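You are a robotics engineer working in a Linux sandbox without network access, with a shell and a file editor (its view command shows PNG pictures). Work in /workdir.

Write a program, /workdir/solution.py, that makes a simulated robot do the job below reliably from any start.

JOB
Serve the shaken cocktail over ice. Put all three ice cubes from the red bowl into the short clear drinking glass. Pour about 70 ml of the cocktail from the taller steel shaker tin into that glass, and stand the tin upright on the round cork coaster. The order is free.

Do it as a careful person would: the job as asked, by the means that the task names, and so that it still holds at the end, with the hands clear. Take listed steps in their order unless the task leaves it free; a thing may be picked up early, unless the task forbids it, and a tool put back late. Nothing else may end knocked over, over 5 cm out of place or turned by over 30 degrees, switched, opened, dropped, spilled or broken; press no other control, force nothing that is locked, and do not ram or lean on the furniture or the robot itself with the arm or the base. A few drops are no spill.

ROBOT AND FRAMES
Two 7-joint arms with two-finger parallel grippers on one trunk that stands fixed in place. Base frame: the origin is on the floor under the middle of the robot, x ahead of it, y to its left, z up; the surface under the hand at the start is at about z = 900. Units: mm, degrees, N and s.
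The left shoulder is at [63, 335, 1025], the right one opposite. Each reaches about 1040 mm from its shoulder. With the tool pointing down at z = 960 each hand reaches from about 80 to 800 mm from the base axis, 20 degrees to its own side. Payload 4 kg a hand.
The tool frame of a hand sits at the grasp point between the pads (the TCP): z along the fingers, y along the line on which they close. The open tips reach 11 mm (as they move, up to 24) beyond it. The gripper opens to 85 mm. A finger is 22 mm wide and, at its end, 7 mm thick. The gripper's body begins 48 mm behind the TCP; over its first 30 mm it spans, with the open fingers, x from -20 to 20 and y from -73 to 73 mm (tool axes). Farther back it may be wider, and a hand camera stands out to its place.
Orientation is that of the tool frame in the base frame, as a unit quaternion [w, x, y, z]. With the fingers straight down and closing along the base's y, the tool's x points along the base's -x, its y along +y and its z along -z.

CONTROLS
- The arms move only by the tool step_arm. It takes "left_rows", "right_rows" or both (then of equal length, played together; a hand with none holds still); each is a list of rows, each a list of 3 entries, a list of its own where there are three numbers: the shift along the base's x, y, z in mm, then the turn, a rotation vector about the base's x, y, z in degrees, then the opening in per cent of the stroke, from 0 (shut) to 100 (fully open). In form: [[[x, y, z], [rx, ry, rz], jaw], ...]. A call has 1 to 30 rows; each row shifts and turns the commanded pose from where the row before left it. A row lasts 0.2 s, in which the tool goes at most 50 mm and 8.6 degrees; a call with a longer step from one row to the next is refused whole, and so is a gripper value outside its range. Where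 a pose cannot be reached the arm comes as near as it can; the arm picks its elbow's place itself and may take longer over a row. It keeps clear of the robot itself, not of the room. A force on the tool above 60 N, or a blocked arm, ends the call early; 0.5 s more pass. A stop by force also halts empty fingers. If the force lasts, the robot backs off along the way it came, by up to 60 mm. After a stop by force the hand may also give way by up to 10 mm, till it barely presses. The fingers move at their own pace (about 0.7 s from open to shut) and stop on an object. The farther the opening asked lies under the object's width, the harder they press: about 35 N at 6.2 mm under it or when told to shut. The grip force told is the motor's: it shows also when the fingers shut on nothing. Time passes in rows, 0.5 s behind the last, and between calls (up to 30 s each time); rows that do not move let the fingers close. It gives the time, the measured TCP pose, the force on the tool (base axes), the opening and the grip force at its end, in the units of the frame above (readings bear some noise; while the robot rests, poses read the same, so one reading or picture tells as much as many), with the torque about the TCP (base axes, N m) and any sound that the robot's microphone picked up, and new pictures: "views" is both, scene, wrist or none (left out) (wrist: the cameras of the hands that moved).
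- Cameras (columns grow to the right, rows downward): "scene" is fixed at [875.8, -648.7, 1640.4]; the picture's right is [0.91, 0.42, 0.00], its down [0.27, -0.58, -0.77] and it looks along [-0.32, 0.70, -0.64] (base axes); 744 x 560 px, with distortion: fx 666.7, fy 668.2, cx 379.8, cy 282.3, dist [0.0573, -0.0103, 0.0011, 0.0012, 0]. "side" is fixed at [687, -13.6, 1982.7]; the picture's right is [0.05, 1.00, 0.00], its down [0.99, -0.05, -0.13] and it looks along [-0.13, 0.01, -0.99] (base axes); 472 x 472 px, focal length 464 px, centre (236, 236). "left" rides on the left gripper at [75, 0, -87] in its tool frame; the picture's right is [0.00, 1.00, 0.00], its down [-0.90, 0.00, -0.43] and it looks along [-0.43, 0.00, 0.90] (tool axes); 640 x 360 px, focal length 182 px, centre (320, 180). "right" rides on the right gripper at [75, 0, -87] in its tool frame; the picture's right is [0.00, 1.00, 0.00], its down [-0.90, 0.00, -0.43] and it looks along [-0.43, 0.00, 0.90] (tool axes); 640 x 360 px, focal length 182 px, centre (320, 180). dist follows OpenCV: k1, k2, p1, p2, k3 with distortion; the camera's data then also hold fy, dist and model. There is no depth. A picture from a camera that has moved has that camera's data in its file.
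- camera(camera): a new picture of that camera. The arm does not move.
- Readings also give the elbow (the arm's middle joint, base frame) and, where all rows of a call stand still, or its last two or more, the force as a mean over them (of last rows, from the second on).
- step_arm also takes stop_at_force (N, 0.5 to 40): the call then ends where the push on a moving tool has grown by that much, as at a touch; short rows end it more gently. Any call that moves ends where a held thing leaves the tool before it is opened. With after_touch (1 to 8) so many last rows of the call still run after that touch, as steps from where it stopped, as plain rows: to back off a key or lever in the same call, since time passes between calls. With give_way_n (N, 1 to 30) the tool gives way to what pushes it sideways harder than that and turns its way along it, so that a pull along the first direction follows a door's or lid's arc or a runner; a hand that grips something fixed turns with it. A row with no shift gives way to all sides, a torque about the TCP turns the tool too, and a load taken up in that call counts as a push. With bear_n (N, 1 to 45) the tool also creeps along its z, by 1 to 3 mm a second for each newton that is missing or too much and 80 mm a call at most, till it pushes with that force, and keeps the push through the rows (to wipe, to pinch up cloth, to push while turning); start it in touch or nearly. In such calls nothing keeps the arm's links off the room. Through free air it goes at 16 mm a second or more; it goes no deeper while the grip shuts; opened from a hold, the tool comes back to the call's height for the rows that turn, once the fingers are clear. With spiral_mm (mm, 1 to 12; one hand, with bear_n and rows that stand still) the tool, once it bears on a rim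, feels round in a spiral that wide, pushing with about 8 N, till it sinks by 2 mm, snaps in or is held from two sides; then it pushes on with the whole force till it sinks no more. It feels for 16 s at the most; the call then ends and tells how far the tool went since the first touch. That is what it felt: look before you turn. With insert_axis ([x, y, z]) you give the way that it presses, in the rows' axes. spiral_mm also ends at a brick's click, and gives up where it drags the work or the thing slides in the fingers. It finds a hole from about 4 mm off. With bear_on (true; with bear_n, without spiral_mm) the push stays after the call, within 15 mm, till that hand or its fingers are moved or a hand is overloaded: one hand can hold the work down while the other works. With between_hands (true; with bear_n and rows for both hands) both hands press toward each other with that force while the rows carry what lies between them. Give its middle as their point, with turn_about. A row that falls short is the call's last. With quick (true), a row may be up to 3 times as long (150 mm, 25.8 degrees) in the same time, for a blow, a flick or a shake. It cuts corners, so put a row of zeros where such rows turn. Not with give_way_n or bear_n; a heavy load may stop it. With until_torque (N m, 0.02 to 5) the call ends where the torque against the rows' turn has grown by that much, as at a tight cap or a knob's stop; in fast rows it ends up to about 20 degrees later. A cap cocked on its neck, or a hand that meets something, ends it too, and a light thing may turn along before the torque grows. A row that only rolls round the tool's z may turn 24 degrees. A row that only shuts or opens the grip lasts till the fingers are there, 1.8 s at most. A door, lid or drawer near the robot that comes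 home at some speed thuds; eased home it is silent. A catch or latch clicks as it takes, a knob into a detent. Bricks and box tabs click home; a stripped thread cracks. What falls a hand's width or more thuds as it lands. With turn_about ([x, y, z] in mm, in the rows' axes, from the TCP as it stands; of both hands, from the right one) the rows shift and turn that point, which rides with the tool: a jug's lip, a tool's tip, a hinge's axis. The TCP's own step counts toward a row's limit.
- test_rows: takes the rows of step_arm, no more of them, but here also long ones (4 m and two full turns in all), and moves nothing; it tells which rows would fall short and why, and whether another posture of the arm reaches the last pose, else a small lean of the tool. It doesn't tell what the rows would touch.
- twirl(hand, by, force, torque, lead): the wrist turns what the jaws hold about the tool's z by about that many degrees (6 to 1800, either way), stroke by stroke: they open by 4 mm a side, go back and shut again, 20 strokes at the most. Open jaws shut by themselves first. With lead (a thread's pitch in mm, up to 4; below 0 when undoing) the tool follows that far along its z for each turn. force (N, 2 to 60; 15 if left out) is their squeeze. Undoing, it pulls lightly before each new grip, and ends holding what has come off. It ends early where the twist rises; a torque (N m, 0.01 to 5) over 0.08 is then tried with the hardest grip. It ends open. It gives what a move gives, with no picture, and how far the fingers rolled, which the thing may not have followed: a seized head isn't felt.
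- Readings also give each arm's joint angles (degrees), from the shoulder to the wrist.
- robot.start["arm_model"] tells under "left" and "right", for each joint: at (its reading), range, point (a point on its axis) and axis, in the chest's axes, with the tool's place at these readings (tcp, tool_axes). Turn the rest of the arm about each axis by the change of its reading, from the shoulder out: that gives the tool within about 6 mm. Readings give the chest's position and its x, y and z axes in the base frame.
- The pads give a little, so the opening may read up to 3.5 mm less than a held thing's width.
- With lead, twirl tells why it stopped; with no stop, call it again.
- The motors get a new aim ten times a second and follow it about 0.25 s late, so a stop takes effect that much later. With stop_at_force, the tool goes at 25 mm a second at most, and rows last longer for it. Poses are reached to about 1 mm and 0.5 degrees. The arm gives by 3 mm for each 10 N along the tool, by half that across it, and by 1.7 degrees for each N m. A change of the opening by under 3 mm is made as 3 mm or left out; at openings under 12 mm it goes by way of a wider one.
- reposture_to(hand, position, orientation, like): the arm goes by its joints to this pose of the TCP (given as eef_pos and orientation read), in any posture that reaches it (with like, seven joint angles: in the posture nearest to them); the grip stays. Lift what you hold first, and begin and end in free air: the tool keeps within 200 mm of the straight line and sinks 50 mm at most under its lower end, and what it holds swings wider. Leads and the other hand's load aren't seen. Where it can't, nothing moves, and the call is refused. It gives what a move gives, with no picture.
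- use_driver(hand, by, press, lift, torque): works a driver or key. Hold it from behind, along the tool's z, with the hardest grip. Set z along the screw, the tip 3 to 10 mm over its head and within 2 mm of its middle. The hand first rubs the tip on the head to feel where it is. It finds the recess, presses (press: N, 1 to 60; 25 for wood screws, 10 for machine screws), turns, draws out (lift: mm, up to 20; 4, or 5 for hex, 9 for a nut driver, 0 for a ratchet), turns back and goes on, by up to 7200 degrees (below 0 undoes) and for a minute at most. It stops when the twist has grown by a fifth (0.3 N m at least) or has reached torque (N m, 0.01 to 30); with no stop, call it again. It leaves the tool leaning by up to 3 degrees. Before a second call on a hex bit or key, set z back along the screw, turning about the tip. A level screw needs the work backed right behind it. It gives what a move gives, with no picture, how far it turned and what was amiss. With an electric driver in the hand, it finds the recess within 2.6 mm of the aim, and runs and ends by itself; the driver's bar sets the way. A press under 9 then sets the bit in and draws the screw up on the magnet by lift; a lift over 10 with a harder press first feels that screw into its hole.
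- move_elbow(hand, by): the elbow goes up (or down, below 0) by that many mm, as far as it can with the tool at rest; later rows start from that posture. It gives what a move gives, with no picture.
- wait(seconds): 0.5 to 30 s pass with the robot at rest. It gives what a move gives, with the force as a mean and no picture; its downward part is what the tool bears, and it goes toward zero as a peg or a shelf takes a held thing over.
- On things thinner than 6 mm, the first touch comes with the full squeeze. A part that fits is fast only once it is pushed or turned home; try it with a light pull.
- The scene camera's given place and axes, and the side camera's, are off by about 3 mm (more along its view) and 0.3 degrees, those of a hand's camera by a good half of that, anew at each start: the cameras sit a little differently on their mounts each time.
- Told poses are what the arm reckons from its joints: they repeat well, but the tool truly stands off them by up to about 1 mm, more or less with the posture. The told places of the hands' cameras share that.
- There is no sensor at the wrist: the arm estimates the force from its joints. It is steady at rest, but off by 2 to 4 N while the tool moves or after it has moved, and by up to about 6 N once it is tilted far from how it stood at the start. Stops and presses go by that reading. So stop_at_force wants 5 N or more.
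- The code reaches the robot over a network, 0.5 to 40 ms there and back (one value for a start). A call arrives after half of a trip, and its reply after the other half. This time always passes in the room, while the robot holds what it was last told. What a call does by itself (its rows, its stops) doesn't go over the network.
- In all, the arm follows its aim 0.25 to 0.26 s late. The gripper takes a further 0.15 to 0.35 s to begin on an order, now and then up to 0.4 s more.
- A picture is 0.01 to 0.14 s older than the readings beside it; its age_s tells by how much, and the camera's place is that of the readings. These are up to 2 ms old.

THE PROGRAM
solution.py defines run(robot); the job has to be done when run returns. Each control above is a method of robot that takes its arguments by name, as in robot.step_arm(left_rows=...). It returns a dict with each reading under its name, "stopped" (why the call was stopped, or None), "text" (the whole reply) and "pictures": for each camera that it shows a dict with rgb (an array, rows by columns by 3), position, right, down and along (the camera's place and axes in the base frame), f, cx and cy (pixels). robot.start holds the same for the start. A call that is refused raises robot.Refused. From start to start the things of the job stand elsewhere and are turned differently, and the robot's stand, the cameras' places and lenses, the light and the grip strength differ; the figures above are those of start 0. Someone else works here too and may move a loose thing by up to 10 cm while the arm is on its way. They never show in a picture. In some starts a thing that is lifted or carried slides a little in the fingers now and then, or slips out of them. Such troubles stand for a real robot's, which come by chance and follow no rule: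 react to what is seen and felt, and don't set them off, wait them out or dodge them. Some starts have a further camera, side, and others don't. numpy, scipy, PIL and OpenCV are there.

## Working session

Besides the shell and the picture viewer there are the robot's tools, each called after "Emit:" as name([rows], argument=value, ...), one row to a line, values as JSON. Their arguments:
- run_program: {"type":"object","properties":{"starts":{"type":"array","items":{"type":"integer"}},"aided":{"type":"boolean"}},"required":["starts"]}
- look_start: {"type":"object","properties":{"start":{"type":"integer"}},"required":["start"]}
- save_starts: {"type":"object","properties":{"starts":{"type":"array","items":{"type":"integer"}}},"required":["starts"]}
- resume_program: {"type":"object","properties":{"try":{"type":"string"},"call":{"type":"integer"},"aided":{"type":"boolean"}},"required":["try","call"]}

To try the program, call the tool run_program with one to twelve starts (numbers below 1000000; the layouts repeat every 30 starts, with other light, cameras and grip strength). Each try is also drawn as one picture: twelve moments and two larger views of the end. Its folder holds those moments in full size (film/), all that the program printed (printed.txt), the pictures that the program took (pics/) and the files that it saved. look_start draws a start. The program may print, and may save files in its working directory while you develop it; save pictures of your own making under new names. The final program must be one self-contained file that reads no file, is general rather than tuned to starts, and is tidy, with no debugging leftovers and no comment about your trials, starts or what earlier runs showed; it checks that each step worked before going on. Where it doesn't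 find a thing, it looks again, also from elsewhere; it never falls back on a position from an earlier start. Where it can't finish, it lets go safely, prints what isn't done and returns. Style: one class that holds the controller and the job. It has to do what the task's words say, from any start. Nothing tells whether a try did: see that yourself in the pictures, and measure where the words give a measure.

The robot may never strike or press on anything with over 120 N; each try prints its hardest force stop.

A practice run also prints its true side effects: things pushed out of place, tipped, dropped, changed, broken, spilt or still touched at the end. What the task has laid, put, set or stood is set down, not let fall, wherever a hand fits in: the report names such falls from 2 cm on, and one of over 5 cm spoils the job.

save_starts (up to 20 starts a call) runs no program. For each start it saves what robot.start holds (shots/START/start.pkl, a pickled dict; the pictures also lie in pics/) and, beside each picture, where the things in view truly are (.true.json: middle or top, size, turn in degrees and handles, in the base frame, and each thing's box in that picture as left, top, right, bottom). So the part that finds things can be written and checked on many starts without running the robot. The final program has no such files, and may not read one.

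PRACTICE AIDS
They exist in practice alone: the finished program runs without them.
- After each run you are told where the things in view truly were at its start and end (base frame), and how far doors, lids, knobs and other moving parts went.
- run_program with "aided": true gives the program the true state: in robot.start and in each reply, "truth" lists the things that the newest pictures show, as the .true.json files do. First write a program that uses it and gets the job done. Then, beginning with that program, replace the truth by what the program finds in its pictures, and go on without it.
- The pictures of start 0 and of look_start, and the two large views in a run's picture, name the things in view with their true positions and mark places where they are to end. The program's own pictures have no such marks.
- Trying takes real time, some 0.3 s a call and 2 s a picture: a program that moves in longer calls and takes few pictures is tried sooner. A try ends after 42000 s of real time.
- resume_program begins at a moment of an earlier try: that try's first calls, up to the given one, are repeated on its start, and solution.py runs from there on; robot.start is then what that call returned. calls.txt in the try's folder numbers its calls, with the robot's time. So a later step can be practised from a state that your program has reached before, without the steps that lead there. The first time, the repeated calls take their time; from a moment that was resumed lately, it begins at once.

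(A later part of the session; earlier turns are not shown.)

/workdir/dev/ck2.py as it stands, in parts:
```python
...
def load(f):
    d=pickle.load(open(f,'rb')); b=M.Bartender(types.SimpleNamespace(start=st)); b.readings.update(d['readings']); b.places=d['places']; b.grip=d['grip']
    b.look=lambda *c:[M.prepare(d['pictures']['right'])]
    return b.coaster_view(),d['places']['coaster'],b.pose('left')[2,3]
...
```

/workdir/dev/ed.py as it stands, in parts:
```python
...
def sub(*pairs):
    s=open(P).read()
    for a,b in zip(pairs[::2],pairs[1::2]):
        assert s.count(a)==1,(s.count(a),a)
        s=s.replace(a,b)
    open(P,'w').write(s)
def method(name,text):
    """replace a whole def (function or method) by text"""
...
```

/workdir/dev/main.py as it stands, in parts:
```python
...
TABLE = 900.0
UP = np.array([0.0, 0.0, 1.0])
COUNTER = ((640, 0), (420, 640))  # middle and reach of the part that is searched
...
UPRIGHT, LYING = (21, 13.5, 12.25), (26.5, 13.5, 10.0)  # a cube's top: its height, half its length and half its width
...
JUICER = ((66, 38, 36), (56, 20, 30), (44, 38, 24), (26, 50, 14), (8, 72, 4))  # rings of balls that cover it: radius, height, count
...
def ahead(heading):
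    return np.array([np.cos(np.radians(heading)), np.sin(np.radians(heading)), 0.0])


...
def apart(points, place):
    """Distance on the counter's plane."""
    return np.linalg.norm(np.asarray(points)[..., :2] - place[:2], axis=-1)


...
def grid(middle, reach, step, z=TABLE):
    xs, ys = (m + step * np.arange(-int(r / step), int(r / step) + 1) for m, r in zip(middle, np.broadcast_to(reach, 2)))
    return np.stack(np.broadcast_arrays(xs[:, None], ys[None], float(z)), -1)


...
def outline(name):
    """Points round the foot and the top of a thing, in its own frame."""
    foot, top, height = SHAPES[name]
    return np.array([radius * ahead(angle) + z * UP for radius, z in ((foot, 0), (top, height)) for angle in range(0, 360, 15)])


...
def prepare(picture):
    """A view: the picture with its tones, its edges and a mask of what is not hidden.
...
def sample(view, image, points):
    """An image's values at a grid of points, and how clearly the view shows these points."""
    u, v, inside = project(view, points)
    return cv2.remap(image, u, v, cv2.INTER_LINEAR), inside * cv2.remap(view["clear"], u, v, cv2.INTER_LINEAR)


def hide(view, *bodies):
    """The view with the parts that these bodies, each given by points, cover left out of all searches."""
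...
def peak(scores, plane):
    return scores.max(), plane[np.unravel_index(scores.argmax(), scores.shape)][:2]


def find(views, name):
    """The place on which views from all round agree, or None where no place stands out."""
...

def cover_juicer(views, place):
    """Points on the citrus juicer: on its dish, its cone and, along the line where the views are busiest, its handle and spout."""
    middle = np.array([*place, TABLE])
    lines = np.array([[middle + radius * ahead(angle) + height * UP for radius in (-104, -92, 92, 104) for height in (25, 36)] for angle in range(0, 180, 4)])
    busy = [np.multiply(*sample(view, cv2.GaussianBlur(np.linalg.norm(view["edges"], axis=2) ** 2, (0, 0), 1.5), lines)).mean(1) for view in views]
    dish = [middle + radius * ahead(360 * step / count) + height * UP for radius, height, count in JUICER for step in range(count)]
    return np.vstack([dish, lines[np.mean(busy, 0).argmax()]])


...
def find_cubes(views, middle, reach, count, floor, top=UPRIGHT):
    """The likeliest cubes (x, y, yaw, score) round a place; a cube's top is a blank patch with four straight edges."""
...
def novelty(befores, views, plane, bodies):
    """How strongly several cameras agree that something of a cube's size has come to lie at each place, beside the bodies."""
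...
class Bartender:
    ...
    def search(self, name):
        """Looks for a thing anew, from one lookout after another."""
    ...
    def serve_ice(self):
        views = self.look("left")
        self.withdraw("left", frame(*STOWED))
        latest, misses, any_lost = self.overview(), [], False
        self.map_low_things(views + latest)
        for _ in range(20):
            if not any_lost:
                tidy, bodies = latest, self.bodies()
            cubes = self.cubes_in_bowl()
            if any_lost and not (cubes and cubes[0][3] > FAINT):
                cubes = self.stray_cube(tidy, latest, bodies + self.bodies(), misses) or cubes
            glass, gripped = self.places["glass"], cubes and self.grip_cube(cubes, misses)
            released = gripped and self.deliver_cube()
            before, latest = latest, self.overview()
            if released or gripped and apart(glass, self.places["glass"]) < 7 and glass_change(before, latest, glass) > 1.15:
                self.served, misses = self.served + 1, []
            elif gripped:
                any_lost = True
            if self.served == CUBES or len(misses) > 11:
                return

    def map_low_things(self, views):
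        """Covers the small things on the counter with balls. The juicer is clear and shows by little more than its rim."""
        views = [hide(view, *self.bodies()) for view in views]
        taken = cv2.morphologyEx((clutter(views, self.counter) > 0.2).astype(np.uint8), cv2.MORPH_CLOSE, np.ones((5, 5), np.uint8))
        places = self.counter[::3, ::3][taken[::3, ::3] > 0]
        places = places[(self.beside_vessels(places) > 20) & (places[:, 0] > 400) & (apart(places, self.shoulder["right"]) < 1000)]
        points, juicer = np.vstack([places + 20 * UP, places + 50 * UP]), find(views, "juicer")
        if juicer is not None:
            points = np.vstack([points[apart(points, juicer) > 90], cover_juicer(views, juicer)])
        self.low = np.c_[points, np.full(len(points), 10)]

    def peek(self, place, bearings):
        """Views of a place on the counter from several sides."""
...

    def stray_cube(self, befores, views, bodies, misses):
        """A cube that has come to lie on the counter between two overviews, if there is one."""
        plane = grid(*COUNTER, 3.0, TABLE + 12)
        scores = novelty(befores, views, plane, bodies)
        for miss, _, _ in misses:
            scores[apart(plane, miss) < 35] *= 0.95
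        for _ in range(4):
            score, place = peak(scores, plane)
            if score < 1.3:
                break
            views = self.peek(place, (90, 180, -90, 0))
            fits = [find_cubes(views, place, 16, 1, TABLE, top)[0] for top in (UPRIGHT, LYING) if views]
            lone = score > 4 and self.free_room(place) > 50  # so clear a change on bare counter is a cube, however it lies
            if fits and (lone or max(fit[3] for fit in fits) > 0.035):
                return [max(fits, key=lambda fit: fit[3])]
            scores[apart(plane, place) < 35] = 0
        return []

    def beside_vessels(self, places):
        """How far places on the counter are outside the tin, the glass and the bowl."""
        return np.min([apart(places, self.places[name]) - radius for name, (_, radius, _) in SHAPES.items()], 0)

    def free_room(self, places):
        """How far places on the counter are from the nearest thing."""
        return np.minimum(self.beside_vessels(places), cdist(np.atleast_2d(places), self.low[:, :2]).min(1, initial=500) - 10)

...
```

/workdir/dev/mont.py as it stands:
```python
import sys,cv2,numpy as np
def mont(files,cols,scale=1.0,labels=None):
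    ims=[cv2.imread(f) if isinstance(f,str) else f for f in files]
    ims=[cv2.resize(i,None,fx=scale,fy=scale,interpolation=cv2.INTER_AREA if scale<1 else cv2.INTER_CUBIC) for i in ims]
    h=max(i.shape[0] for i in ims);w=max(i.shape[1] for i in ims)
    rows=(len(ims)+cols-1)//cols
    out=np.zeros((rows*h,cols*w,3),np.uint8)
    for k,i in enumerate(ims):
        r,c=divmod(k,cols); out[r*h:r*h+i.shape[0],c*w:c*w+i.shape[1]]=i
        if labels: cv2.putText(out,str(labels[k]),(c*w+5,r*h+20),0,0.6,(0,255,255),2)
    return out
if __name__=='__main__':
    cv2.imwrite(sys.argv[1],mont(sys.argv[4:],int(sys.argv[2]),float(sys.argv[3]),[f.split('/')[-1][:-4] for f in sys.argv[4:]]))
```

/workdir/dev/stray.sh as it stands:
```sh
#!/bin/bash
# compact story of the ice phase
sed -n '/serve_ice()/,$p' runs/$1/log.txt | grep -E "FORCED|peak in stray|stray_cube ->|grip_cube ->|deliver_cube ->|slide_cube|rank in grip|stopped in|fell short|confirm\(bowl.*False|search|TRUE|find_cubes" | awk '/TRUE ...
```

View /workdir/runs/040_start116/film.png

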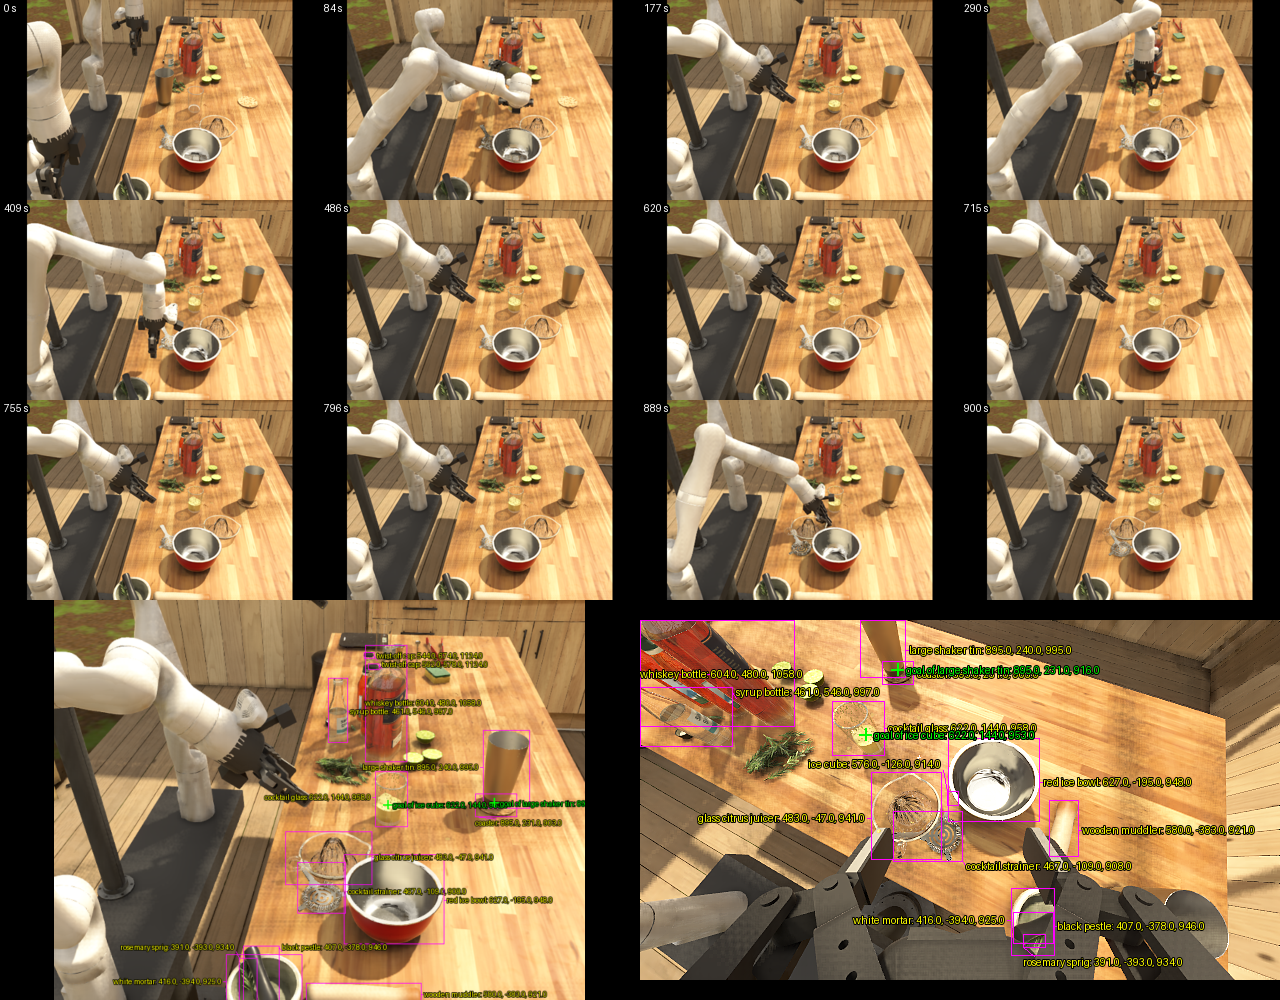

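```bash
cd /workdir; for s in 16 74; do echo == $s; dev/stray.sh 040_start$s 170 | grep -v "find_cubes"; done; grep -h "plan_reach" runs/040_*/log.txt | grep -v "rank in" | sed -e 's/(.*) ->/ ->/' | cut -c1-150; grep -n "find(.*juicer" runs/040_*/log.txt | cut -c1-200; ls -l --time-style=full-iso runs/040_*/log.txt runs/040_*/001_*.pkl
```

```text
== 16
TRUE {(629, -250, 916): (90, 0), (658, -247, 916): (90, 0), (598, -250, 917): (90, 0)}
 163.2 grip_cube -> True
 164.6 move(right,<657,-247,1050 h-0 p90.1 r-0>,speed=120,turn=40) -> STOP <656,-247,1027.8 h-0 p90 r0> F[-1, 1.8, 1] w17.7 j[7, 43, 0, 46, 0, 90, -8] 
 164.6 deliver_cube -> False
TRUE {(625, -249, 916): (88, 0), (655, -251, 916): (85, 0), (596, -247, 917): (89, 0)}
 191.2 grip_cube -> True
 195.1 FORCED DROP at <587,-53,1063.9 h15 p72.7 r2>
 196.8 deliver_cube -> False
TRUE {(625, -249, 916): (88, 0), (654, -251, 916): (85, 0), (597, -69, 913): (-2, 0)}
 223.5 grip_cube -> True
 237.1 deliver_cube -> True
TRUE {(670, 180, 933): (118, 180), (654, -251, 916): (86, 0), (597, -69, 913): (-2, 0)}
 263.8 grip_cube -> True
 266.9 FORCED DROP at <638,-170,1052.9 h6 p82.9 r1.2>
 268.1 deliver_cube -> False
TRUE {(670, 180, 933): (118, 180), (661, -248, 918): (-80, 95), (597, -69, 913): (-2, 0)}
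 294.3 grip_cube -> True
 307.3 deliver_cube -> True
TRUE {(652, 189, 949): (-88, 80), (597, -69, 913): (-2, 0)}
 324.9 peak in stray_cube [6.78,[601, -72]]
 334.6 stray_cube -> [[596, -70, 0, 0.15]]
 348.4 grip_cube -> True
 353.2 FORCED DROP at <578,139,1078.4 h30 p54.7 r-0.1>
 355.7 deliver_cube -> False
TRUE {(652, 189, 949): (-88, 80), (561, 239, 913): (44, 180)}
 372.1 peak in stray_cube [4.55,[484, 258]]
 379.5 peak in stray_cube [3.92,[556, 246]]
 382.9 stray_cube -> [[559, 236, 135, 0.18]]
 402.6 grip_cube -> False
TRUE {(652, 189, 949): (-88, 80), (494, 119, 913): (60, 180)}
 421.1 peak in stray_cube [4.32,[481, 258]]
 428.4 peak in stray_cube [3.87,[496, 123]]
 435.2 stray_cube -> [[494, 119, 60, 0.18]]
 449.2 grip_cube -> True
 463.2 deliver_cube -> True
TRUE {(651, 187, 948): (-83, 84), (677, 195, 956): (11, 127)}
== 74
TRUE {(529, -200, 916): (90, 0), (558, -197, 916): (90, 0), (498, -200, 917): (90, 0)}
 156.3 grip_cube -> True
 159.9 FORCED DROP at <497,-55,1060.5 h8 p73.2 r1.3>
 161.7 deliver_cube -> False
TRUE {(520, -221, 916): (-25, 0), (554, -207, 916): (49, 0), (499, -186, 917): (87, 0)}
 187.2 grip_cube -> True
 201.1 deliver_cube -> True
TRUE {(554, -207, 916): (49, 0), (500, -184, 917): (87, 0)}
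 227.5 grip_cube -> True
 232 FORCED DROP at <448,58,1070.9 h6 p59.7 r4>
 233.6 deliver_cube -> False
TRUE {(498, 104, 912): (27, 180), (500, -185, 917): (86, 0)}
 259.7 grip_cube -> True
 275.1 deliver_cube -> True
TRUE {(498, 104, 912): (27, 180), (701, 150, 941): (84, 75)}
 289.5 peak in stray_cube [6.25,[499, 108]]
 299.7 stray_cube -> [[496, 104, 30, 0.25]]
 314.9 grip_cube -> True
 319.6 FORCED DROP at <611,111,1080.3 h20 p49.8 r0.2>
 321.3 deliver_cube -> False
TRUE {(698, 63, 914): (-20, 95), (701, 150, 941): (84, 75)}
 338.1 peak in stray_cube [5.87,[703, 66]]
 345.5 stray_cube -> [[697, 63, 157.5, 0.16]]
 368.6 grip_cube -> False
TRUE {(488, 159, 914): (-31, 95), (701, 150, 941): (84, 75)}
 386.9 peak in stray_cube [4.79,[490, 168]]
 398.8 stray_cube -> [[487, 159, 150, 0.21]]
 416.2 grip_cube -> True
 429 deliver_cube -> True
TRUE {(723, 148, 958): (46, 72)}
 155.3   plan_reach -> Choice(4.2,room 96,[[598.0, -197.0, 90.0, 0.28],0.00,90,44])
 186.1   plan_reach -> Choice(4.3,room 73,[[625.0, -198.0, 90.0, 0.25],0.00,90,44])
 225.3   plan_reach -> Choice(5.6,room 42,[[657.0, -194.0, 90.0, 0.26],0.00,90,44])
 267.9   plan_reach -> Choice(-19.7,room 25,[[582.0, -29.0, 172.5, 0.15],82.50,90,52]) cpu 3.4
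 314.4   plan_reach -> Choice(-20.7,room 28,[[585.0, -6.0, 165.0, 0.13],-15.00,90,52]) cpu 3.3
 368.8   plan_reach -> Choice(-86.7,room -1,[[639.0, -66.0, 22.5, 0.1],58.50,90,52]) cpu 3.5
 416.1   plan_reach -> Choice(-105.7,room -1,[[639.0, -66.0, 22.5, 0.07],112.50,90,52]) cpu 3.3
 461.2   plan_reach -> Choice(-112.5,room 11,[[639.0, -66.0, 22.5, 0.06],-52.50,72,14]) cpu 3.1
 514.9   plan_reach -> Choice(-112.1,room 30,[[656.0, -5.0, 90.0, 0.04],-15.00,72,14]) cpu 3.5
 557.9   plan_reach -> Choice(-167.6,room 15,[[796.0, -51.0, 142.5, 0.15],7.50,72,14]) cpu 3.5
 599.2   plan_reach -> Choice(-172.7,room 18,[[792.0, -55.0, 142.5, 0.12],-22.50,56,14]) cpu 3.7
 651.0   plan_reach -> Choice(-4.1,room 65,[[631.0, -199.0, 45.0, 0.03],45.00,90,44])
 695.7   plan_reach -> Choice(-131.7,room 24,[[653.0, 2.0, 82.5, 0.05],-37.50,72,14]) cpu 3.6
 735.6   plan_reach -> Choice(-127.5,room 36,[[651.0, -2.0, 82.5, 0.04],7.50,72,14]) cpu 3.4
 775.4   plan_reach -> Choice(-172.1,room 23,[[789.0, -57.0, 127.5, 0.11],37.50,72,14]) cpu 3.6
 817.3   plan_reach -> Choice(-171.8,room 32,[[791.0, 17.0, 37.5, 0.07],7.50,56,14]) cpu 3.3
 867.0   plan_reach -> Choice(-141.3,room 36,[[778.0, 8.0, 135.0, 0.04],0.00,56,14]) cpu 3.7
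 153.2   plan_reach -> Choice(1.9,room 55,[[656.0, -247.0, 0.0, 0.19],0.00,90,44])
 180.6   plan_reach -> Choice(-4.7,room 107,[[595.0, -247.0, 0.0, 0.24],0.00,90,44])
 212.2   plan_reach -> Choice(4.0,room 87,[[623.0, -249.0, 90.0, 0.17],0.00,90,44])
 253.8   plan_reach -> Choice(8.3,room 58,[[653.0, -250.0, 0.0, 0.16],0.00,90,44])
 283.7   plan_reach -> Choice(-37.1,room 55,[[660.0, -247.0, 97.5, 0.16],7.50,90,44])
 334.6   plan_reach -> Choice(-16.5,room 28,[[596.0, -70.0, 0.0, 0.15],0.00,90,52]) cpu 2.8
 382.9   plan_reach -> Choice(-132.7,room 15,[[559.0, 236.0, 135.0, 0.18],60.00,56,14]) cpu 3.0
 435.2   plan_reach -> Choice(8.3,room 32,[[494.0, 119.0, 60.0, 0.18],60.00,90,52]) cpu 2.5
 146.2   plan_reach -> Choice(5.7,room 130,[[556.0, -197.0, 0.0, 0.24],0.00,90,44])
 176.4   plan_reach -> Choice(-33.9,room 155,[[519.0, -221.0, 150.0, 0.18],60.00,90,44])
 216.8   plan_reach -> Choice(3.8,room 140,[[552.0, -209.0, 52.5, 0.18],-37.50,90,56])
 249.7   plan_reach -> Choice(-4.3,room 157,[[498.0, -184.0, 90.0, 0.24],0.00,90,68])
 299.7   plan_reach -> Choice(11.1,room 40,[[496.0, 104.0, 30.0, 0.25],30.00,90,52]) cpu 2.9
 345.5   plan_reach -> Choice(-75.0,room 4,[[697.0, 63.0, 157.5, 0.16],67.50,72,14]) cpu 2.9
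 398.8   plan_reach -> Choice(-2.2,room 15,[[487.0, 159.0, 150.0, 0.21],-30.00,90,52]) cpu 2.9
runs/040_start116/log.txt:169: 146.0  find([view,view,view,view,view],juicer) -> [722.0, -16.0]
runs/040_start16/log.txt:162: 143.4  find([view,view,view,view,view],juicer) -> [720.0, -70.0]
runs/040_start74/log.txt:167: 136.7  find([view,view,view,view,view],juicer) -> [622.0, -18.0]
-rw-r--r-- 1 agent agent 1386404 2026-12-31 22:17:20.960914055 +0000 runs/040_start116/001__truth_look.pkl
-rw-r--r-- 1 agent agent  113494 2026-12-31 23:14:52.693040213 +0000 runs/040_start116/log.txt
-rw-r--r-- 1 agent agent 1386406 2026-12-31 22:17:17.812376517 +0000 runs/040_start16/001__truth_look.pkl
-rw-r--r-- 1 agent agent   53424 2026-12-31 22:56:45.393000473 +0000 runs/040_start16/log.txt
-rw-r--r-- 1 agent agent 1386418 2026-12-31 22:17:18.912913980 +0000 runs/040_start74/001__truth_look.pkl
-rw-r--r-- 1 agent agent   48208 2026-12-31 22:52:45.116991691 +0000 runs/040_start74/log.txt
```

```bash
cd /workdir; grep -E "look #.*'scene'" runs/040_start116/log.txt | cut -c1-60 | tr '\n' ';'; echo; cat > dev/juice2.py <<'E'
import sys,pickle,glob,re
sys.path.insert(0,'/workdir/dev')
from main import *
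for run in sys.argv[1:]:
  for f in sorted(glob.glob(f'/workdir/runs/{run}/*.pkl')):
    d=pickle.load(open(f,'rb'))
    if len(d['pictures'])>=3 and 'right' in d['pictures'] and 'left' in d['pictures']:
        views=[prepare(p) for p in d['pictures'].values()]
        P=d['places']
        bodies=[outline(n)+[*P[n],TABLE] for n in ('tin','glass','bowl')]
        print(run,f.split('/')[-1],d['readings']['time'],find(views,'juicer'),find([hide(v,*bodies) for v in views],'juicer'), find([hide(v,*bodies) for v in views if v is not views[1]],'juicer'))
E
python dev/juice2.py 040_start116; grep -E "stray_cube ->" runs/03[0-9]*/log.txt | sed 's/.*runs.//' | cut -c1-110 | awk '{print $1,$2,$5,$6,$7,$8}' | tr '\n' ';'
```

```text
 146.0   look #40 ('scene', 'side', 'left', 'right'); 177.3   look #45 ('scene', 'side', 'left', 'right'); 215.0   look #52 ('scene', 'side', 'left', 'right'); 247.5   look #57 ('scene', 'side', 'left', 'right'); 296.2   look #65 ('scene', 'side', 'left', 'right'); 347.7   look #75 ('scene', 'side', 'left', 'right'); 388.2   look #85 ('scene', 'side', 'left', 'right'); 439.0   look #99 ('scene', 'side', 'left', 'right'); 485.5   look #109 ('scene', 'side', 'left', 'right'); 537.1   look #121 ('scene', 'side', 'left', 'right'); 576.6   look #129 ('scene', 'side', 'left', 'right'); 619.9   look #140 ('scene', 'side', 'left', 'right'); 671.8   look #155 ('scene', 'side', 'left', 'right'); 715.1   look #165 ('scene', 'side', 'left', 'right'); 754.8   look #175 ('scene', 'side', 'left', 'right'); 796.0   look #183 ('scene', 'side', 'left', 'right'); 843.4   look #192 ('scene', 'side', 'left', 'right'); 899.8   look #203 ('scene', 'side', 'left', 'right');
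040_start116 040__truth_look.pkl 146.0 [722. -16.] [722. -16.] [722. -16.]
040_start116 045__truth_look.pkl 177.3 [722. -16.] [722. -16.] [722. -16.]
040_start116 052__truth_look.pkl 215.0 [722. -16.] [722. -16.] [722. -16.]
040_start116 057__truth_look.pkl 247.5 [722. -16.] [722. -16.] [720. -16.]
040_start116 065__truth_look.pkl 296.2 [722. -16.] [722. -16.] [722. -16.]
040_start116 075__truth_look.pkl 347.7 [722. -16.] [722. -16.] [722. -16.]
040_start116 085__truth_look.pkl 388.2 [724. -16.] [724. -16.] [722. -18.]
040_start116 099__truth_look.pkl 439.0 [722. -18.] [722. -18.] [722. -18.]
040_start116 109__truth_look.pkl 485.5 [742. -12.] [742. -12.] [742. -14.]
040_start116 121__truth_look.pkl 537.1 [740. -14.] [740. -14.] [740. -14.]
040_start116 129__truth_look.pkl 576.6 [738. -14.] [738. -16.] [738. -16.]
040_start116 140__truth_look.pkl 619.9 [738. -14.] [738. -14.] [738. -14.]
040_start116 155__truth_look.pkl 671.8 [738. -14.] [738. -14.] [738. -14.]
040_start116 165__truth_look.pkl 715.1 [738. -12.] [738. -12.] [736. -14.]
040_start116 175__truth_look.pkl 754.8 [738. -14.] [738. -14.] [738. -14.]
040_start116 183__truth_look.pkl 796.0 [740. -14.] [740. -14.] [738. -14.]
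040_start116 192__truth_look.pkl 843.4 [690. -26.] [690. -28.] [690. -28.]
040_start116 203__truth_look.pkl 899.8 None [504. -40.] [504. -40.]
032_start10/log.txt: 341.1 [[783.0, -207.0, 150.0, 0.02]];032_start10/log.txt: 390.6 [[772.0, -12.0, 120.0, -0.05]];032_start10/log.txt: 434.1 [[747.0, -424.0, 142.5, -0.01]];032_start10/log.txt: 480.9 [[710.0, -32.0, 90.0, -0.09]];032_start10/log.txt: 513.2 [[723.0, -75.0, 97.5, -0.14]];032_start10/log.txt: 546.6 [[451.0, -329.0, 60.0, -0.08]];032_start10/log.txt: 596.7 [[478.0, -269.0, 90.0, -0.03]];032_start10/log.txt: 635.6 [[488.0, -226.0, 52.5, -0.06]];032_start10/log.txt: 676.1 [[442.0, -293.0, 37.5, -0.08]];032_start10/log.txt: 718.6 [[705.0, -216.0, 45.0, -0.07]];032_start10/log.txt: 765.9 [[679.0, -207.0, 97.5, -0.08]];032_start10/log.txt: 808.8 [[458.0, -270.0, 0.0, -0.06]];032_start10/log.txt: 850.5 [[489.0, -348.0, 135.0, -0.04]];032_start16/log.txt: 276.5 [[619.0, -107.0, 15.0, 0.19]];032_start16/log.txt: 333.9 [[554.0, -232.0, 172.5, -0.09]];032_start16/log.txt: 375.9 [[601.0, 70.0, 52.5, 0.16]];032_start38/log.txt: 254.6 [[626.0, 57.0, 97.5, -0.04]];032_start38/log.txt: 305.7 [[586.0, 44.0, 97.5, 0.05]];032_start38/log.txt: 352.1 [[547.0, 92.0, 157.5, 0.21]];032_start38/log.txt: 402.8 [[620.0, 94.0, 45.0, -0.03]];032_start38/log.txt: 444.0 [[703.0, 71.0, 150.0, 0.07]];032_start38/log.txt: 487.8 [[607.0, -76.0, 142.5, 0.15]];032_start38/log.txt: 532.1 [[600.0, 128.0, 112.5, -0.03]];032_start38/log.txt: 583.8 [[484.0, 85.0, 22.5, 0.07]];032_start73/log.txt: 379.0 [[630.0, -65.0, 37.5, 0.18]];032_start74/log.txt: 274.9 [[491.0, 43.0, 90.0, 0.13]];032_start74/log.txt: 323.6 [[576.0, -98.0, 127.5, 0.03]];032_start74/log.txt: 364.0 [[678.0, 113.0, 45.0, 0.03]];032_start74/log.txt: 406.1 [[397.0, -227.0, 135.0, -0.02]];032_start74/log.txt: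 448.2 [[397.0, -232.0, 45.0, -0.05]];032_start74/log.txt: 491.7 [[636.0, -239.0, 157.5, -0.02]];032_start74/log.txt: 543.1 [[397.0, 33.0, 67.5, -0.09]];032_start74/log.txt: 586.5 [[400.0, 31.0, 150.0, -0.08]];032_start74/log.txt: 629.2 [[378.0, 3.0, 22.5, -0.01]];032_start74/log.txt: 676.7 [[461.0, -41.0, 120.0, -0.18]];032_start74/log.txt: 715.0 [[382.0, -7.0, 150.0, -0.07]];032_start74/log.txt: 759.1 [[603.0, -216.0, 45.0, -0.03]];032_start74/log.txt: 806.5 [[469.0, -300.0, 45.0, -0.0]];032_start74/log.txt: 849.9 [[475.0, -78.0, 97.5, -0.11]];032_start74/log.txt: 886.4 [[672.0, 116.0, 45.0, 0.04]];038_start10/log.txt: 308.4 [[856.0, -189.0, 0.0, 0.16]];038_start10/log.txt: 365.1 [[749.0, -379.0, 0.0, 0.21]];038_start10/log.txt: 407.4 [[720.0, -69.0, 7.5, 0.05]];038_start10/log.txt: 459.9 []   ;038_start10/log.txt: 530.8 []   ;038_start10/log.txt: 593.2 []   ;038_start10/log.txt: 661.6 []   ;038_start10/log.txt: 725.8 []   ;038_start10/log.txt: 793.2 []   ;038_start10/log.txt: 855.1 []   ;038_start10/log.txt: 925.9 []   ;038_start10/log.txt: 990.2 []   ;038_start16/log.txt: 295.0 [[611.0, 44.0, 172.5, 0.16]];038_start16/log.txt: 345.1 [[620.0, -131.0, 0.0, 0.09]];038_start16/log.txt: 385.0 [[619.0, -131.0, 0.0, 0.1]];038_start16/log.txt: 424.8 [[619.0, -131.0, 0.0, 0.09]];038_start16/log.txt: 488.8 [[534.0, 17.0, 15.0, 0.07]];038_start16/log.txt: 532.7 [[602.0, 63.0, 90.0, 0.12]];038_start16/log.txt: 590.9 [[779.0, -42.0, 120.0, 0.04]];038_start16/log.txt: 641.2 [[760.0, -41.0, 45.0, 0.15]];038_start16/log.txt: 699.6 [[637.0, 151.0, 142.5, 0.06]];038_start16/log.txt: 760.2 [[743.0, -168.0, 7.5, 0.04]];038_start16/log.txt: 819.1 []   ;038_start16/log.txt: 883.8 []   ;038_start16/log.txt: 962.6 []   ;039_start116/log.txt: 250.0 [[672.0, 63.0, 142.5, 0.2]];039_start116/log.txt: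 299.3 [[672.0, 63.0, 142.5, 0.12]];039_start116/log.txt: 333.8 [[717.0, -87.0, 82.5, 0.05]];039_start116/log.txt: 368.3 [[757.0, -63.0, 105.0, 0.09]];039_start116/log.txt: 404.6 [[787.0, 46.0, 37.5, 0.1]];039_start116/log.txt: 438.7 [[790.0, -20.0, 45.0, 0.05]];039_start116/log.txt: 489.9 [[649.0, 25.0, 0.0, 0.09]];039_start116/log.txt: 539.7 []   ;039_start116/log.txt: 575.5 [[761.0, -64.0, 120.0, 0.05]];039_start116/log.txt: 608.7 [[776.0, -52.0, 112.5, 0.07]];039_start116/log.txt: 641.6 [[770.0, -60.0, 105.0, 0.06]];
```

```bash
cd /workdir; sed -n '/def pick_options/,/def holds_cube/p' dev/main_039.py; cat dev/rake1.py; cat dev/ed.py
```

```text
    def pick_options(self, cube, cubes, misses):
        """Ways to grip a cube, better where they leave room to the bowl and to the other cubes."""
        in_bowl = self.in_bowl(cube)
        floor = BOWL_FLOOR if in_bowl else TABLE
        headings = [heading for heading in cube[2] % 90 + np.arange(-180, 181, 90 if in_bowl else 18) if -80 < heading < 135]
        manners = itertools.product((90, 78, 102), (0, -6, 6, -12, 12), (0, -4, 4)) if in_bowl else ((pitch, 0, 0) for pitch in (90, 72, 56, 44, 35))
        for heading, (pitch, aside, slide) in itertools.product(headings, list(manners)):
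            opening = 44 + 2 * abs(aside) if in_bowl else 56
            lean = abs(np.cos(np.radians(pitch)))
            tips = np.array([*cube[:2], floor + 11 * lean]) + (slide + 10 * np.cos(np.radians(pitch))) * ahead(heading) + aside * ahead(heading + 90)
            pose = frame(tips, heading, pitch, point=(23, 0, 0))
            ends, outside = (carried(pose, points) for points in claw(opening))
            rooms = [np.maximum(bowl_radius(outside[:, 2]) - apart(outside, self.places["bowl"]), outside[:, 2] - BOWL_RIM).min()] if in_bowl else []
            for other in cubes:
                if other is not cube:
                    offset = (ends[:, :2] - other[:2]) @ [1, 1j] * np.exp(-1j * np.radians(other[2]))
                    rooms.append(np.maximum(np.abs(offset.real), np.abs(offset.imag)).min() - CUBE_WIDTH / 2)
            askew = abs((heading - cube[2] + 45) % 90 - 45)
            failed = sum((abs(turned - heading) < 20) * (1 + (leant == pitch)) for miss, turned, leant in misses if apart(miss, cube) < 10)
            merit = (-20 * np.exp(-np.maximum(rooms, -15) / 3).sum() - 0.6 * abs(aside) - 0.8 * abs(slide) - 0.04 * abs(heading - 20)
                     - 60 * (pitch != 90) - 0.3 * abs(pitch - 90) - 0.7 * askew - 20 * failed + 100 * min(cube[3], 0.15))
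            near = moved(pose, 32 * UP if in_bowl else -45 * pose[:3, 0])
            above = frame([*near[:2, 3], CARRY], heading, pitch if in_bowl else pitch - 15)
            yield [above, near, pose], merit, (cube, heading, pitch, opening)

    def brushing(self, route):
        """The cost of a route down on the counter that comes near the low things."""
        near = self.low[apart(self.low, route[-1][:, 3]) < 330]
        return crowding(self.leeway("right", route, (), near)[-1:]) if len(near) else 0.0

    def grip_cube(self, cubes, misses):
        """Grips a cube. Its sides taper, so it holds only in upright fingers that reach right down to its foot."""
        options = sorted((option for cube in cubes for option in self.pick_options(cube, cubes, misses)), key=lambda option: -option[1])
        in_bowl, self.opening["right"] = self.in_bowl(cubes[0]), 56
        if in_bowl:
            ranked = self.rank("right", options[:30], ["glass", "tin"], self.swept("left"))
        else:
            ranked = self.rank("right", [(route, merit - self.brushing(route), label) for route, merit, label in options], SHAPES, self.swept("left"))
        choice = max(ranked, key=lambda choice: (choice.room > -3, choice.score))
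        (above, near, down), (cube, heading, pitch, opening) = choice.route, choice.label
        misses.append((cube, heading, pitch))
        self.opening["right"] = opening
        if choice.room <= -3 or self.move("right", above) or in_bowl and self.has_left("bowl", self.look("right")):
            return False
        if in_bowl:
            self.move("right", near, speed=80)
        self.move("right", near, down, speed=25, stop_at_force=14)
        if gap(down, self.pose("right"))[0][2] < 9 and self.set_fingers("right", 36) < 39:
            self.move("right", moved(down, -3 * UP), speed=25)
            self.set_fingers("right", 18)
            if self.holds_cube() and pitch != 90:
                self.slide_cube(cube)
            elif self.holds_cube():
                return True
        self.set_fingers("right", opening)
        self.move("right", moved(self.pose("right"), gap(down, near)[0]), speed=80)
        return False

    def slide_cube(self, cube):
        """Slides a gripped cube to where upright fingers can take it."""
        pose = moved(self.pose("right"), 2 * UP)
        if self.in_bowl(cube):
            self.move("right", moved(pose, [*(0.6 * (self.places["bowl"] - cube[:2])), 0]), speed=25, stop_at_force=12)
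            return
        options = []
        for bearing, length in itertools.product(range(0, 360, 20), (40, 80, 120, 170, 220)):
            shift = length * ahead(bearing)
            goal = cube[:2] + shift[:2]
            beyond = apart(goal, self.shoulder["right"]) - DOWNWARD_REACH
            merit = -0.5 * max(beyond, 0) - 0.5 * max(65 - self.free_room(goal), 0) - 0.5 * max(450 - goal[0], 0) - 0.02 * length
            options.append(([moved(pose, shift)], merit - self.brushing([moved(pose, 0.25 * shift), moved(pose, shift)]), None))
        self.move("right", *self.rank("right", options, SHAPES)[0].route, speed=25, stop_at_force=14)

    def holds_cube(self):
import os; os.environ['OMP_NUM_THREADS']=os.environ['OPENBLAS_NUM_THREADS']='1'
import sys,glob,time,numpy as np,cv2,multiprocessing as mp
sys.path.insert(0,'/workdir/dev')
import main as M, lowmap
from mont import mont
cv2.setNumThreads(1)
def sim(a):
    c=np.array([*a,0.12]); trail=[c[:2].copy()]; misses=[]; worst=99
    for k in range(5):
        ch=bot.plan_reach([c],misses); bot.opening['right']=ch.label[3]
        if ch.room<=-3: return trail,'noroom',worst
        worst=min(worst,bot.leeway('right',ch.route[1:],(),bot.low[M.apart(bot.low,c)<280])[-1])
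        if len(ch.route)==3: return trail,'ok',worst
        d=ch.route[3][:2,3]-ch.route[2][:2,3]; misses.append((c,ch.label[1],ch.label[2]))
        c=c+[*(d-10*M.unit(d)),0,0]; trail.append(c[:2].copy())
    return trail,'long',worst
ims=[]
for run in sys.argv[1:]:
    bot,views,b=lowmap.bot_of(run); im,px=lowmap.canvas(bot,b,915.)
    J=bot.places['bowl']+[92,180]; rng=np.random.default_rng(1); P=[]
    lo,hi=bot.places['bowl'],bot.places['glass']
    while len(P)<36:
        t=rng.uniform(0.25,0.95); p=lo+t*(hi-lo)+rng.normal(0,75,2)+(-40 if hi[0]<J[0]+30 else 40,0)
        if M.apart(p,J)>80 and M.apart(p,lo)>92 and M.apart(p,hi)>45 and M.apart(p,bot.places['tin'])>66: P.append((*p,rng.uniform(0,180)))
    with mp.Pool(min(os.cpu_count(),8)) as pool: R=pool.map(sim,P)
    for trail,how,worst in R:
        col={'ok':(0,200,0) if worst>-8 else (0,220,255),'long':(255,0,255),'noroom':(0,0,255)}[how]
        cv2.circle(im,px(trail[0]),5,col,-1); cv2.polylines(im,[np.array([px(p) for p in trail])],False,col,1)
    print(run,{h:sum(r[1]==h for r in R) for h in('ok','long','noroom')},'tight',sum(r[1]=='ok' and r[2]<=-8 for r in R),'steps',np.bincount([len(r[0]) for r in R]))
    ims.append(np.ascontiguousarray(im[::-1,::-1]))
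cv2.imwrite('/workdir/view/a.png',mont(ims,3,1,sys.argv[1:]))
P='/workdir/dev/main.py'
def sub(*pairs):
    s=open(P).read()
    for a,b in zip(pairs[::2],pairs[1::2]):
        assert s.count(a)==1,(s.count(a),a)
        s=s.replace(a,b)
    open(P,'w').write(s)
def method(name,text):
    """replace a whole def (function or method) by text"""
    import re
    s=open(P).read()
    m=re.search(r'^( *)def '+name+r'\(.*?(?=^\1(?:def |@|# |class )|^def |^class |\Z)',s,re.S|re.M); assert m,name
    tail='\n\n' if m.group(1) else '\n\n\n'
    if m.group(1) and s[m.end():].startswith('def '): tail='\n\n\n'
    s=s[:m.start()]+(text.strip('\n')+tail if text.strip() else '')+s[m.end():]
    open(P,'w').write(s)
```

```bash
cd /workdir; cp dev/main.py dev/main_040.py; python - <<'E'
import sys; sys.path.insert(0,'dev')
from ed import *
method('stray_cube','''
    def stray_cube(self, befores, views, bodies, misses):
        """A cube that has come to lie on the counter between two overviews, if there is one."""
        plane = grid(*COUNTER, 3.0, TABLE + 12)
        scores = novelty(befores, views, plane, bodies)
        for miss, _, _ in misses:
            scores[apart(plane, miss) < 35] *= 0.95
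        juicer = find_juicer([hide(view, *bodies) for view in views])  # its clear parts look like ice
        for _ in range(5):
            score, place = peak(scores, plane)
            if score < 1.3:
                break
            scores[apart(plane, place) < 35] = 0
            views = self.peek(place, (90, 180, -90, 0))
            if views:
                cube = max((find_cubes(views, place, 16, 1, TABLE, top)[0] for top in (UPRIGHT, LYING)), key=lambda fit: fit[3])
                lone = score > 4 and self.free_room(place) > 50  # so clear a change on bare counter is a cube, however it lies
                if (lone or cube[3] > 0.055) and apart(juicer, cube).min(initial=500) > 13:
                    return [cube]
        return []
''')
method('cover_juicer','''
def find_juicer(views):
    """Points on the citrus juicer, if it shows: on its dish, its cone and, along the line where the views are busiest, its handle and spout."""
    place = find(views, "juicer")
    if place is None:
        return np.zeros((0, 3))
    middle = np.array([*place, TABLE])
    lines = np.array([[middle + radius * ahead(angle) + height * UP for radius in (-104, -92, 92, 104) for height in (25, 36)] for angle in range(0, 180, 4)])
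    busy = [np.multiply(*sample(view, cv2.GaussianBlur(np.linalg.norm(view["edges"], axis=2) ** 2, (0, 0), 1.5), lines)).mean(1) for view in views]
    dish = [middle + radius * ahead(360 * step / count) + height * UP for radius, height, count in JUICER for step in range(count)]
    return np.vstack([dish, lines[np.mean(busy, 0).argmax()]])
''')
sub('''        points, juicer = np.vstack([places + 20 * UP, places + 50 * UP]), find(views, "juicer")
        if juicer is not None:
            points = np.vstack([points[apart(points, juicer) > 90], cover_juicer(views, juicer)])
''','''        juicer = find_juicer(views)
        places = places[cdist(places[:, :2], juicer[:, :2]).min(1, initial=500) > 24]
        points = np.vstack([places + 20 * UP, places + 50 * UP, juicer])
''','len(misses) > 11','len(misses) > 8')
E
cat > dev/juice3.py <<'E'
import sys,pickle,glob,re
sys.path.insert(0,'/workdir/dev')
from main import *
for run in sys.argv[1:]:
  L=open(f'/workdir/runs/{run}/log.txt').read().splitlines(); n=None
  for l in L:
    if m:=re.search(r"look #(\d+) \('scene', 'side', 'left', 'right'",l): n=int(m.group(1))
    if m:=re.search(r"stray_cube -> \[(\[.*?\])\]",l):
        c=np.array(eval(m.group(1))); d=pickle.load(open(glob.glob(f'/workdir/runs/{run}/{n:03d}_*.pkl')[0],'rb')); P=d['places']
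        bodies=[outline(k)+[*P[k],TABLE] for k in ('tin','glass','bowl')]
        J=find_juicer([hide(prepare(p),*bodies) for p in d['pictures'].values()])
        dist=apart(J,c).min(initial=500); print(run,c,round(dist),'accept' if dist>13 and c[3]>0.055 else 'reject')
E
python dev/juice3.py 040_start116 039_start116 038_start16; python -m pyflakes dev/main.py 2>&1 | head; grep -n "cover_juicer" dev/*.py | grep -v main_0
```

```text
040_start116 [ 5.820e+02 -2.900e+01  1.725e+02  1.500e-01] 46 accept
040_start116 [ 5.85e+02 -6.00e+00  1.65e+02  1.30e-01] 33 accept
040_start116 [ 6.39e+02 -6.60e+01  2.25e+01  1.00e-01] 31 accept
040_start116 [ 6.39e+02 -6.60e+01  2.25e+01  7.00e-02] 33 accept
040_start116 [ 6.39e+02 -6.60e+01  2.25e+01  6.00e-02] 30 accept
040_start116 [ 6.56e+02 -5.00e+00  9.00e+01  4.00e-02] 21 reject
040_start116 [ 7.960e+02 -5.100e+01  1.425e+02  1.500e-01] 4 reject
040_start116 [ 7.920e+02 -5.500e+01  1.425e+02  1.200e-01] 5 reject
040_start116 [6.53e+02 2.00e+00 8.25e+01 5.00e-02] 21 reject
040_start116 [ 6.51e+02 -2.00e+00  8.25e+01  4.00e-02] 22 reject
040_start116 [ 7.890e+02 -5.700e+01  1.275e+02  1.100e-01] 1 reject
040_start116 [7.91e+02 1.70e+01 3.75e+01 7.00e-02] 6 reject
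040_start116 [7.78e+02 8.00e+00 1.35e+02 4.00e-02] 17 reject
039_start116 [6.720e+02 6.300e+01 1.425e+02 2.000e-01] 28 accept
039_start116 [6.720e+02 6.300e+01 1.425e+02 1.200e-01] 22 accept
039_start116 [ 7.17e+02 -8.70e+01  8.25e+01  5.00e-02] 18 reject
039_start116 [ 7.57e+02 -6.30e+01  1.05e+02  9.00e-02] 3 reject
039_start116 [7.87e+02 4.60e+01 3.75e+01 1.00e-01] 3 reject
039_start116 [ 7.9e+02 -2.0e+01  4.5e+01  5.0e-02] 1 reject
039_start116 [6.49e+02 2.50e+01 0.00e+00 9.00e-02] 18 accept
039_start116 [ 7.61e+02 -6.40e+01  1.20e+02  5.00e-02] 32 reject
039_start116 [ 7.760e+02 -5.200e+01  1.125e+02  7.000e-02] 28 accept
039_start116 [ 7.70e+02 -6.00e+01  1.05e+02  6.00e-02] 29 accept
038_start16 [6.110e+02 4.400e+01 1.725e+02 1.600e-01] 92 accept
038_start16 [ 6.20e+02 -1.31e+02  0.00e+00  9.00e-02] 51 accept
038_start16 [ 6.19e+02 -1.31e+02  0.00e+00  1.00e-01] 52 accept
038_start16 [ 6.19e+02 -1.31e+02  0.00e+00  9.00e-02] 54 accept
038_start16 [5.34e+02 1.70e+01 1.50e+01 7.00e-02] 100 accept
038_start16 [6.02e+02 6.30e+01 9.00e+01 1.20e-01] 87 accept
038_start16 [ 7.79e+02 -4.20e+01  1.20e+02  4.00e-02] 26 reject
038_start16 [ 7.6e+02 -4.1e+01  4.5e+01  1.5e-01] 5 reject
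038_start16 [6.370e+02 1.510e+02 1.425e+02 6.000e-02] 164 accept
038_start16 [ 7.43e+02 -1.68e+02  7.50e+00  4.00e-02] 24 reject
python3.13: No module named pyflakes
```

```bash
cd /workdir; python - <<'E'
import ast,re,random
s=open('dev/main.py').read(); t=ast.parse(s)
names=[n.name for n in ast.walk(t) if isinstance(n,ast.FunctionDef)]+[x.id for n in t.body if isinstance(n,ast.Assign) for tg in n.targets for x in ast.walk(tg) if isinstance(x,ast.Name)]
print('unused',[n for n in names if len(re.findall(r'\b'+n+r'\b',s))<2])
import builtins
defined=set(dir(builtins))|set(names)|{'Bartender','np','cv2','itertools','namedtuple','cdist','Rotation'}
for n in ast.walk(t):
    if isinstance(n,ast.Name) and isinstance(n.ctx,ast.Store): defined.add(n.id)
    if isinstance(n,ast.arg): defined.add(n.arg)
    if isinstance(n,ast.ExceptHandler) and n.name: defined.add(n.name)
print('undefined',{n.id for n in ast.walk(t) if isinstance(n,ast.Name)}-defined)
attrs={n.attr for n in ast.walk(t) if isinstance(n,ast.Attribute) and isinstance(n.value,ast.Name) and n.value.id=='self'}
stored={n.attr for n in ast.walk(t) if isinstance(n,ast.Attribute) and isinstance(n.ctx,ast.Store)}
print('attrs',attrs-stored-set(names)); print(max(map(len,s.splitlines())))
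random.seed(2027); r=[random.randrange(1000,999999) for _ in range(24)]; print([(x,x%30) for x in r])
E
cp dev/main.py solution.py; cp dev/main.py dev/main_041.py
```

```text
unused ['run', '__init__']
undefined set()
attrs set()
158
[(114595, 25), (973076, 26), (487593, 3), (84446, 26), (15223, 13), (688015, 25), (339146, 26), (832060, 10), (426810, 0), (657118, 28), (949279, 19), (846031, 1), (193409, 29), (419131, 1), (189811, 1), (365642, 2), (625255, 25), (188775, 15), (291121, 1), (303892, 22), (721136, 26), (640257, 27), (81343, 13), (671708, 8)]
```

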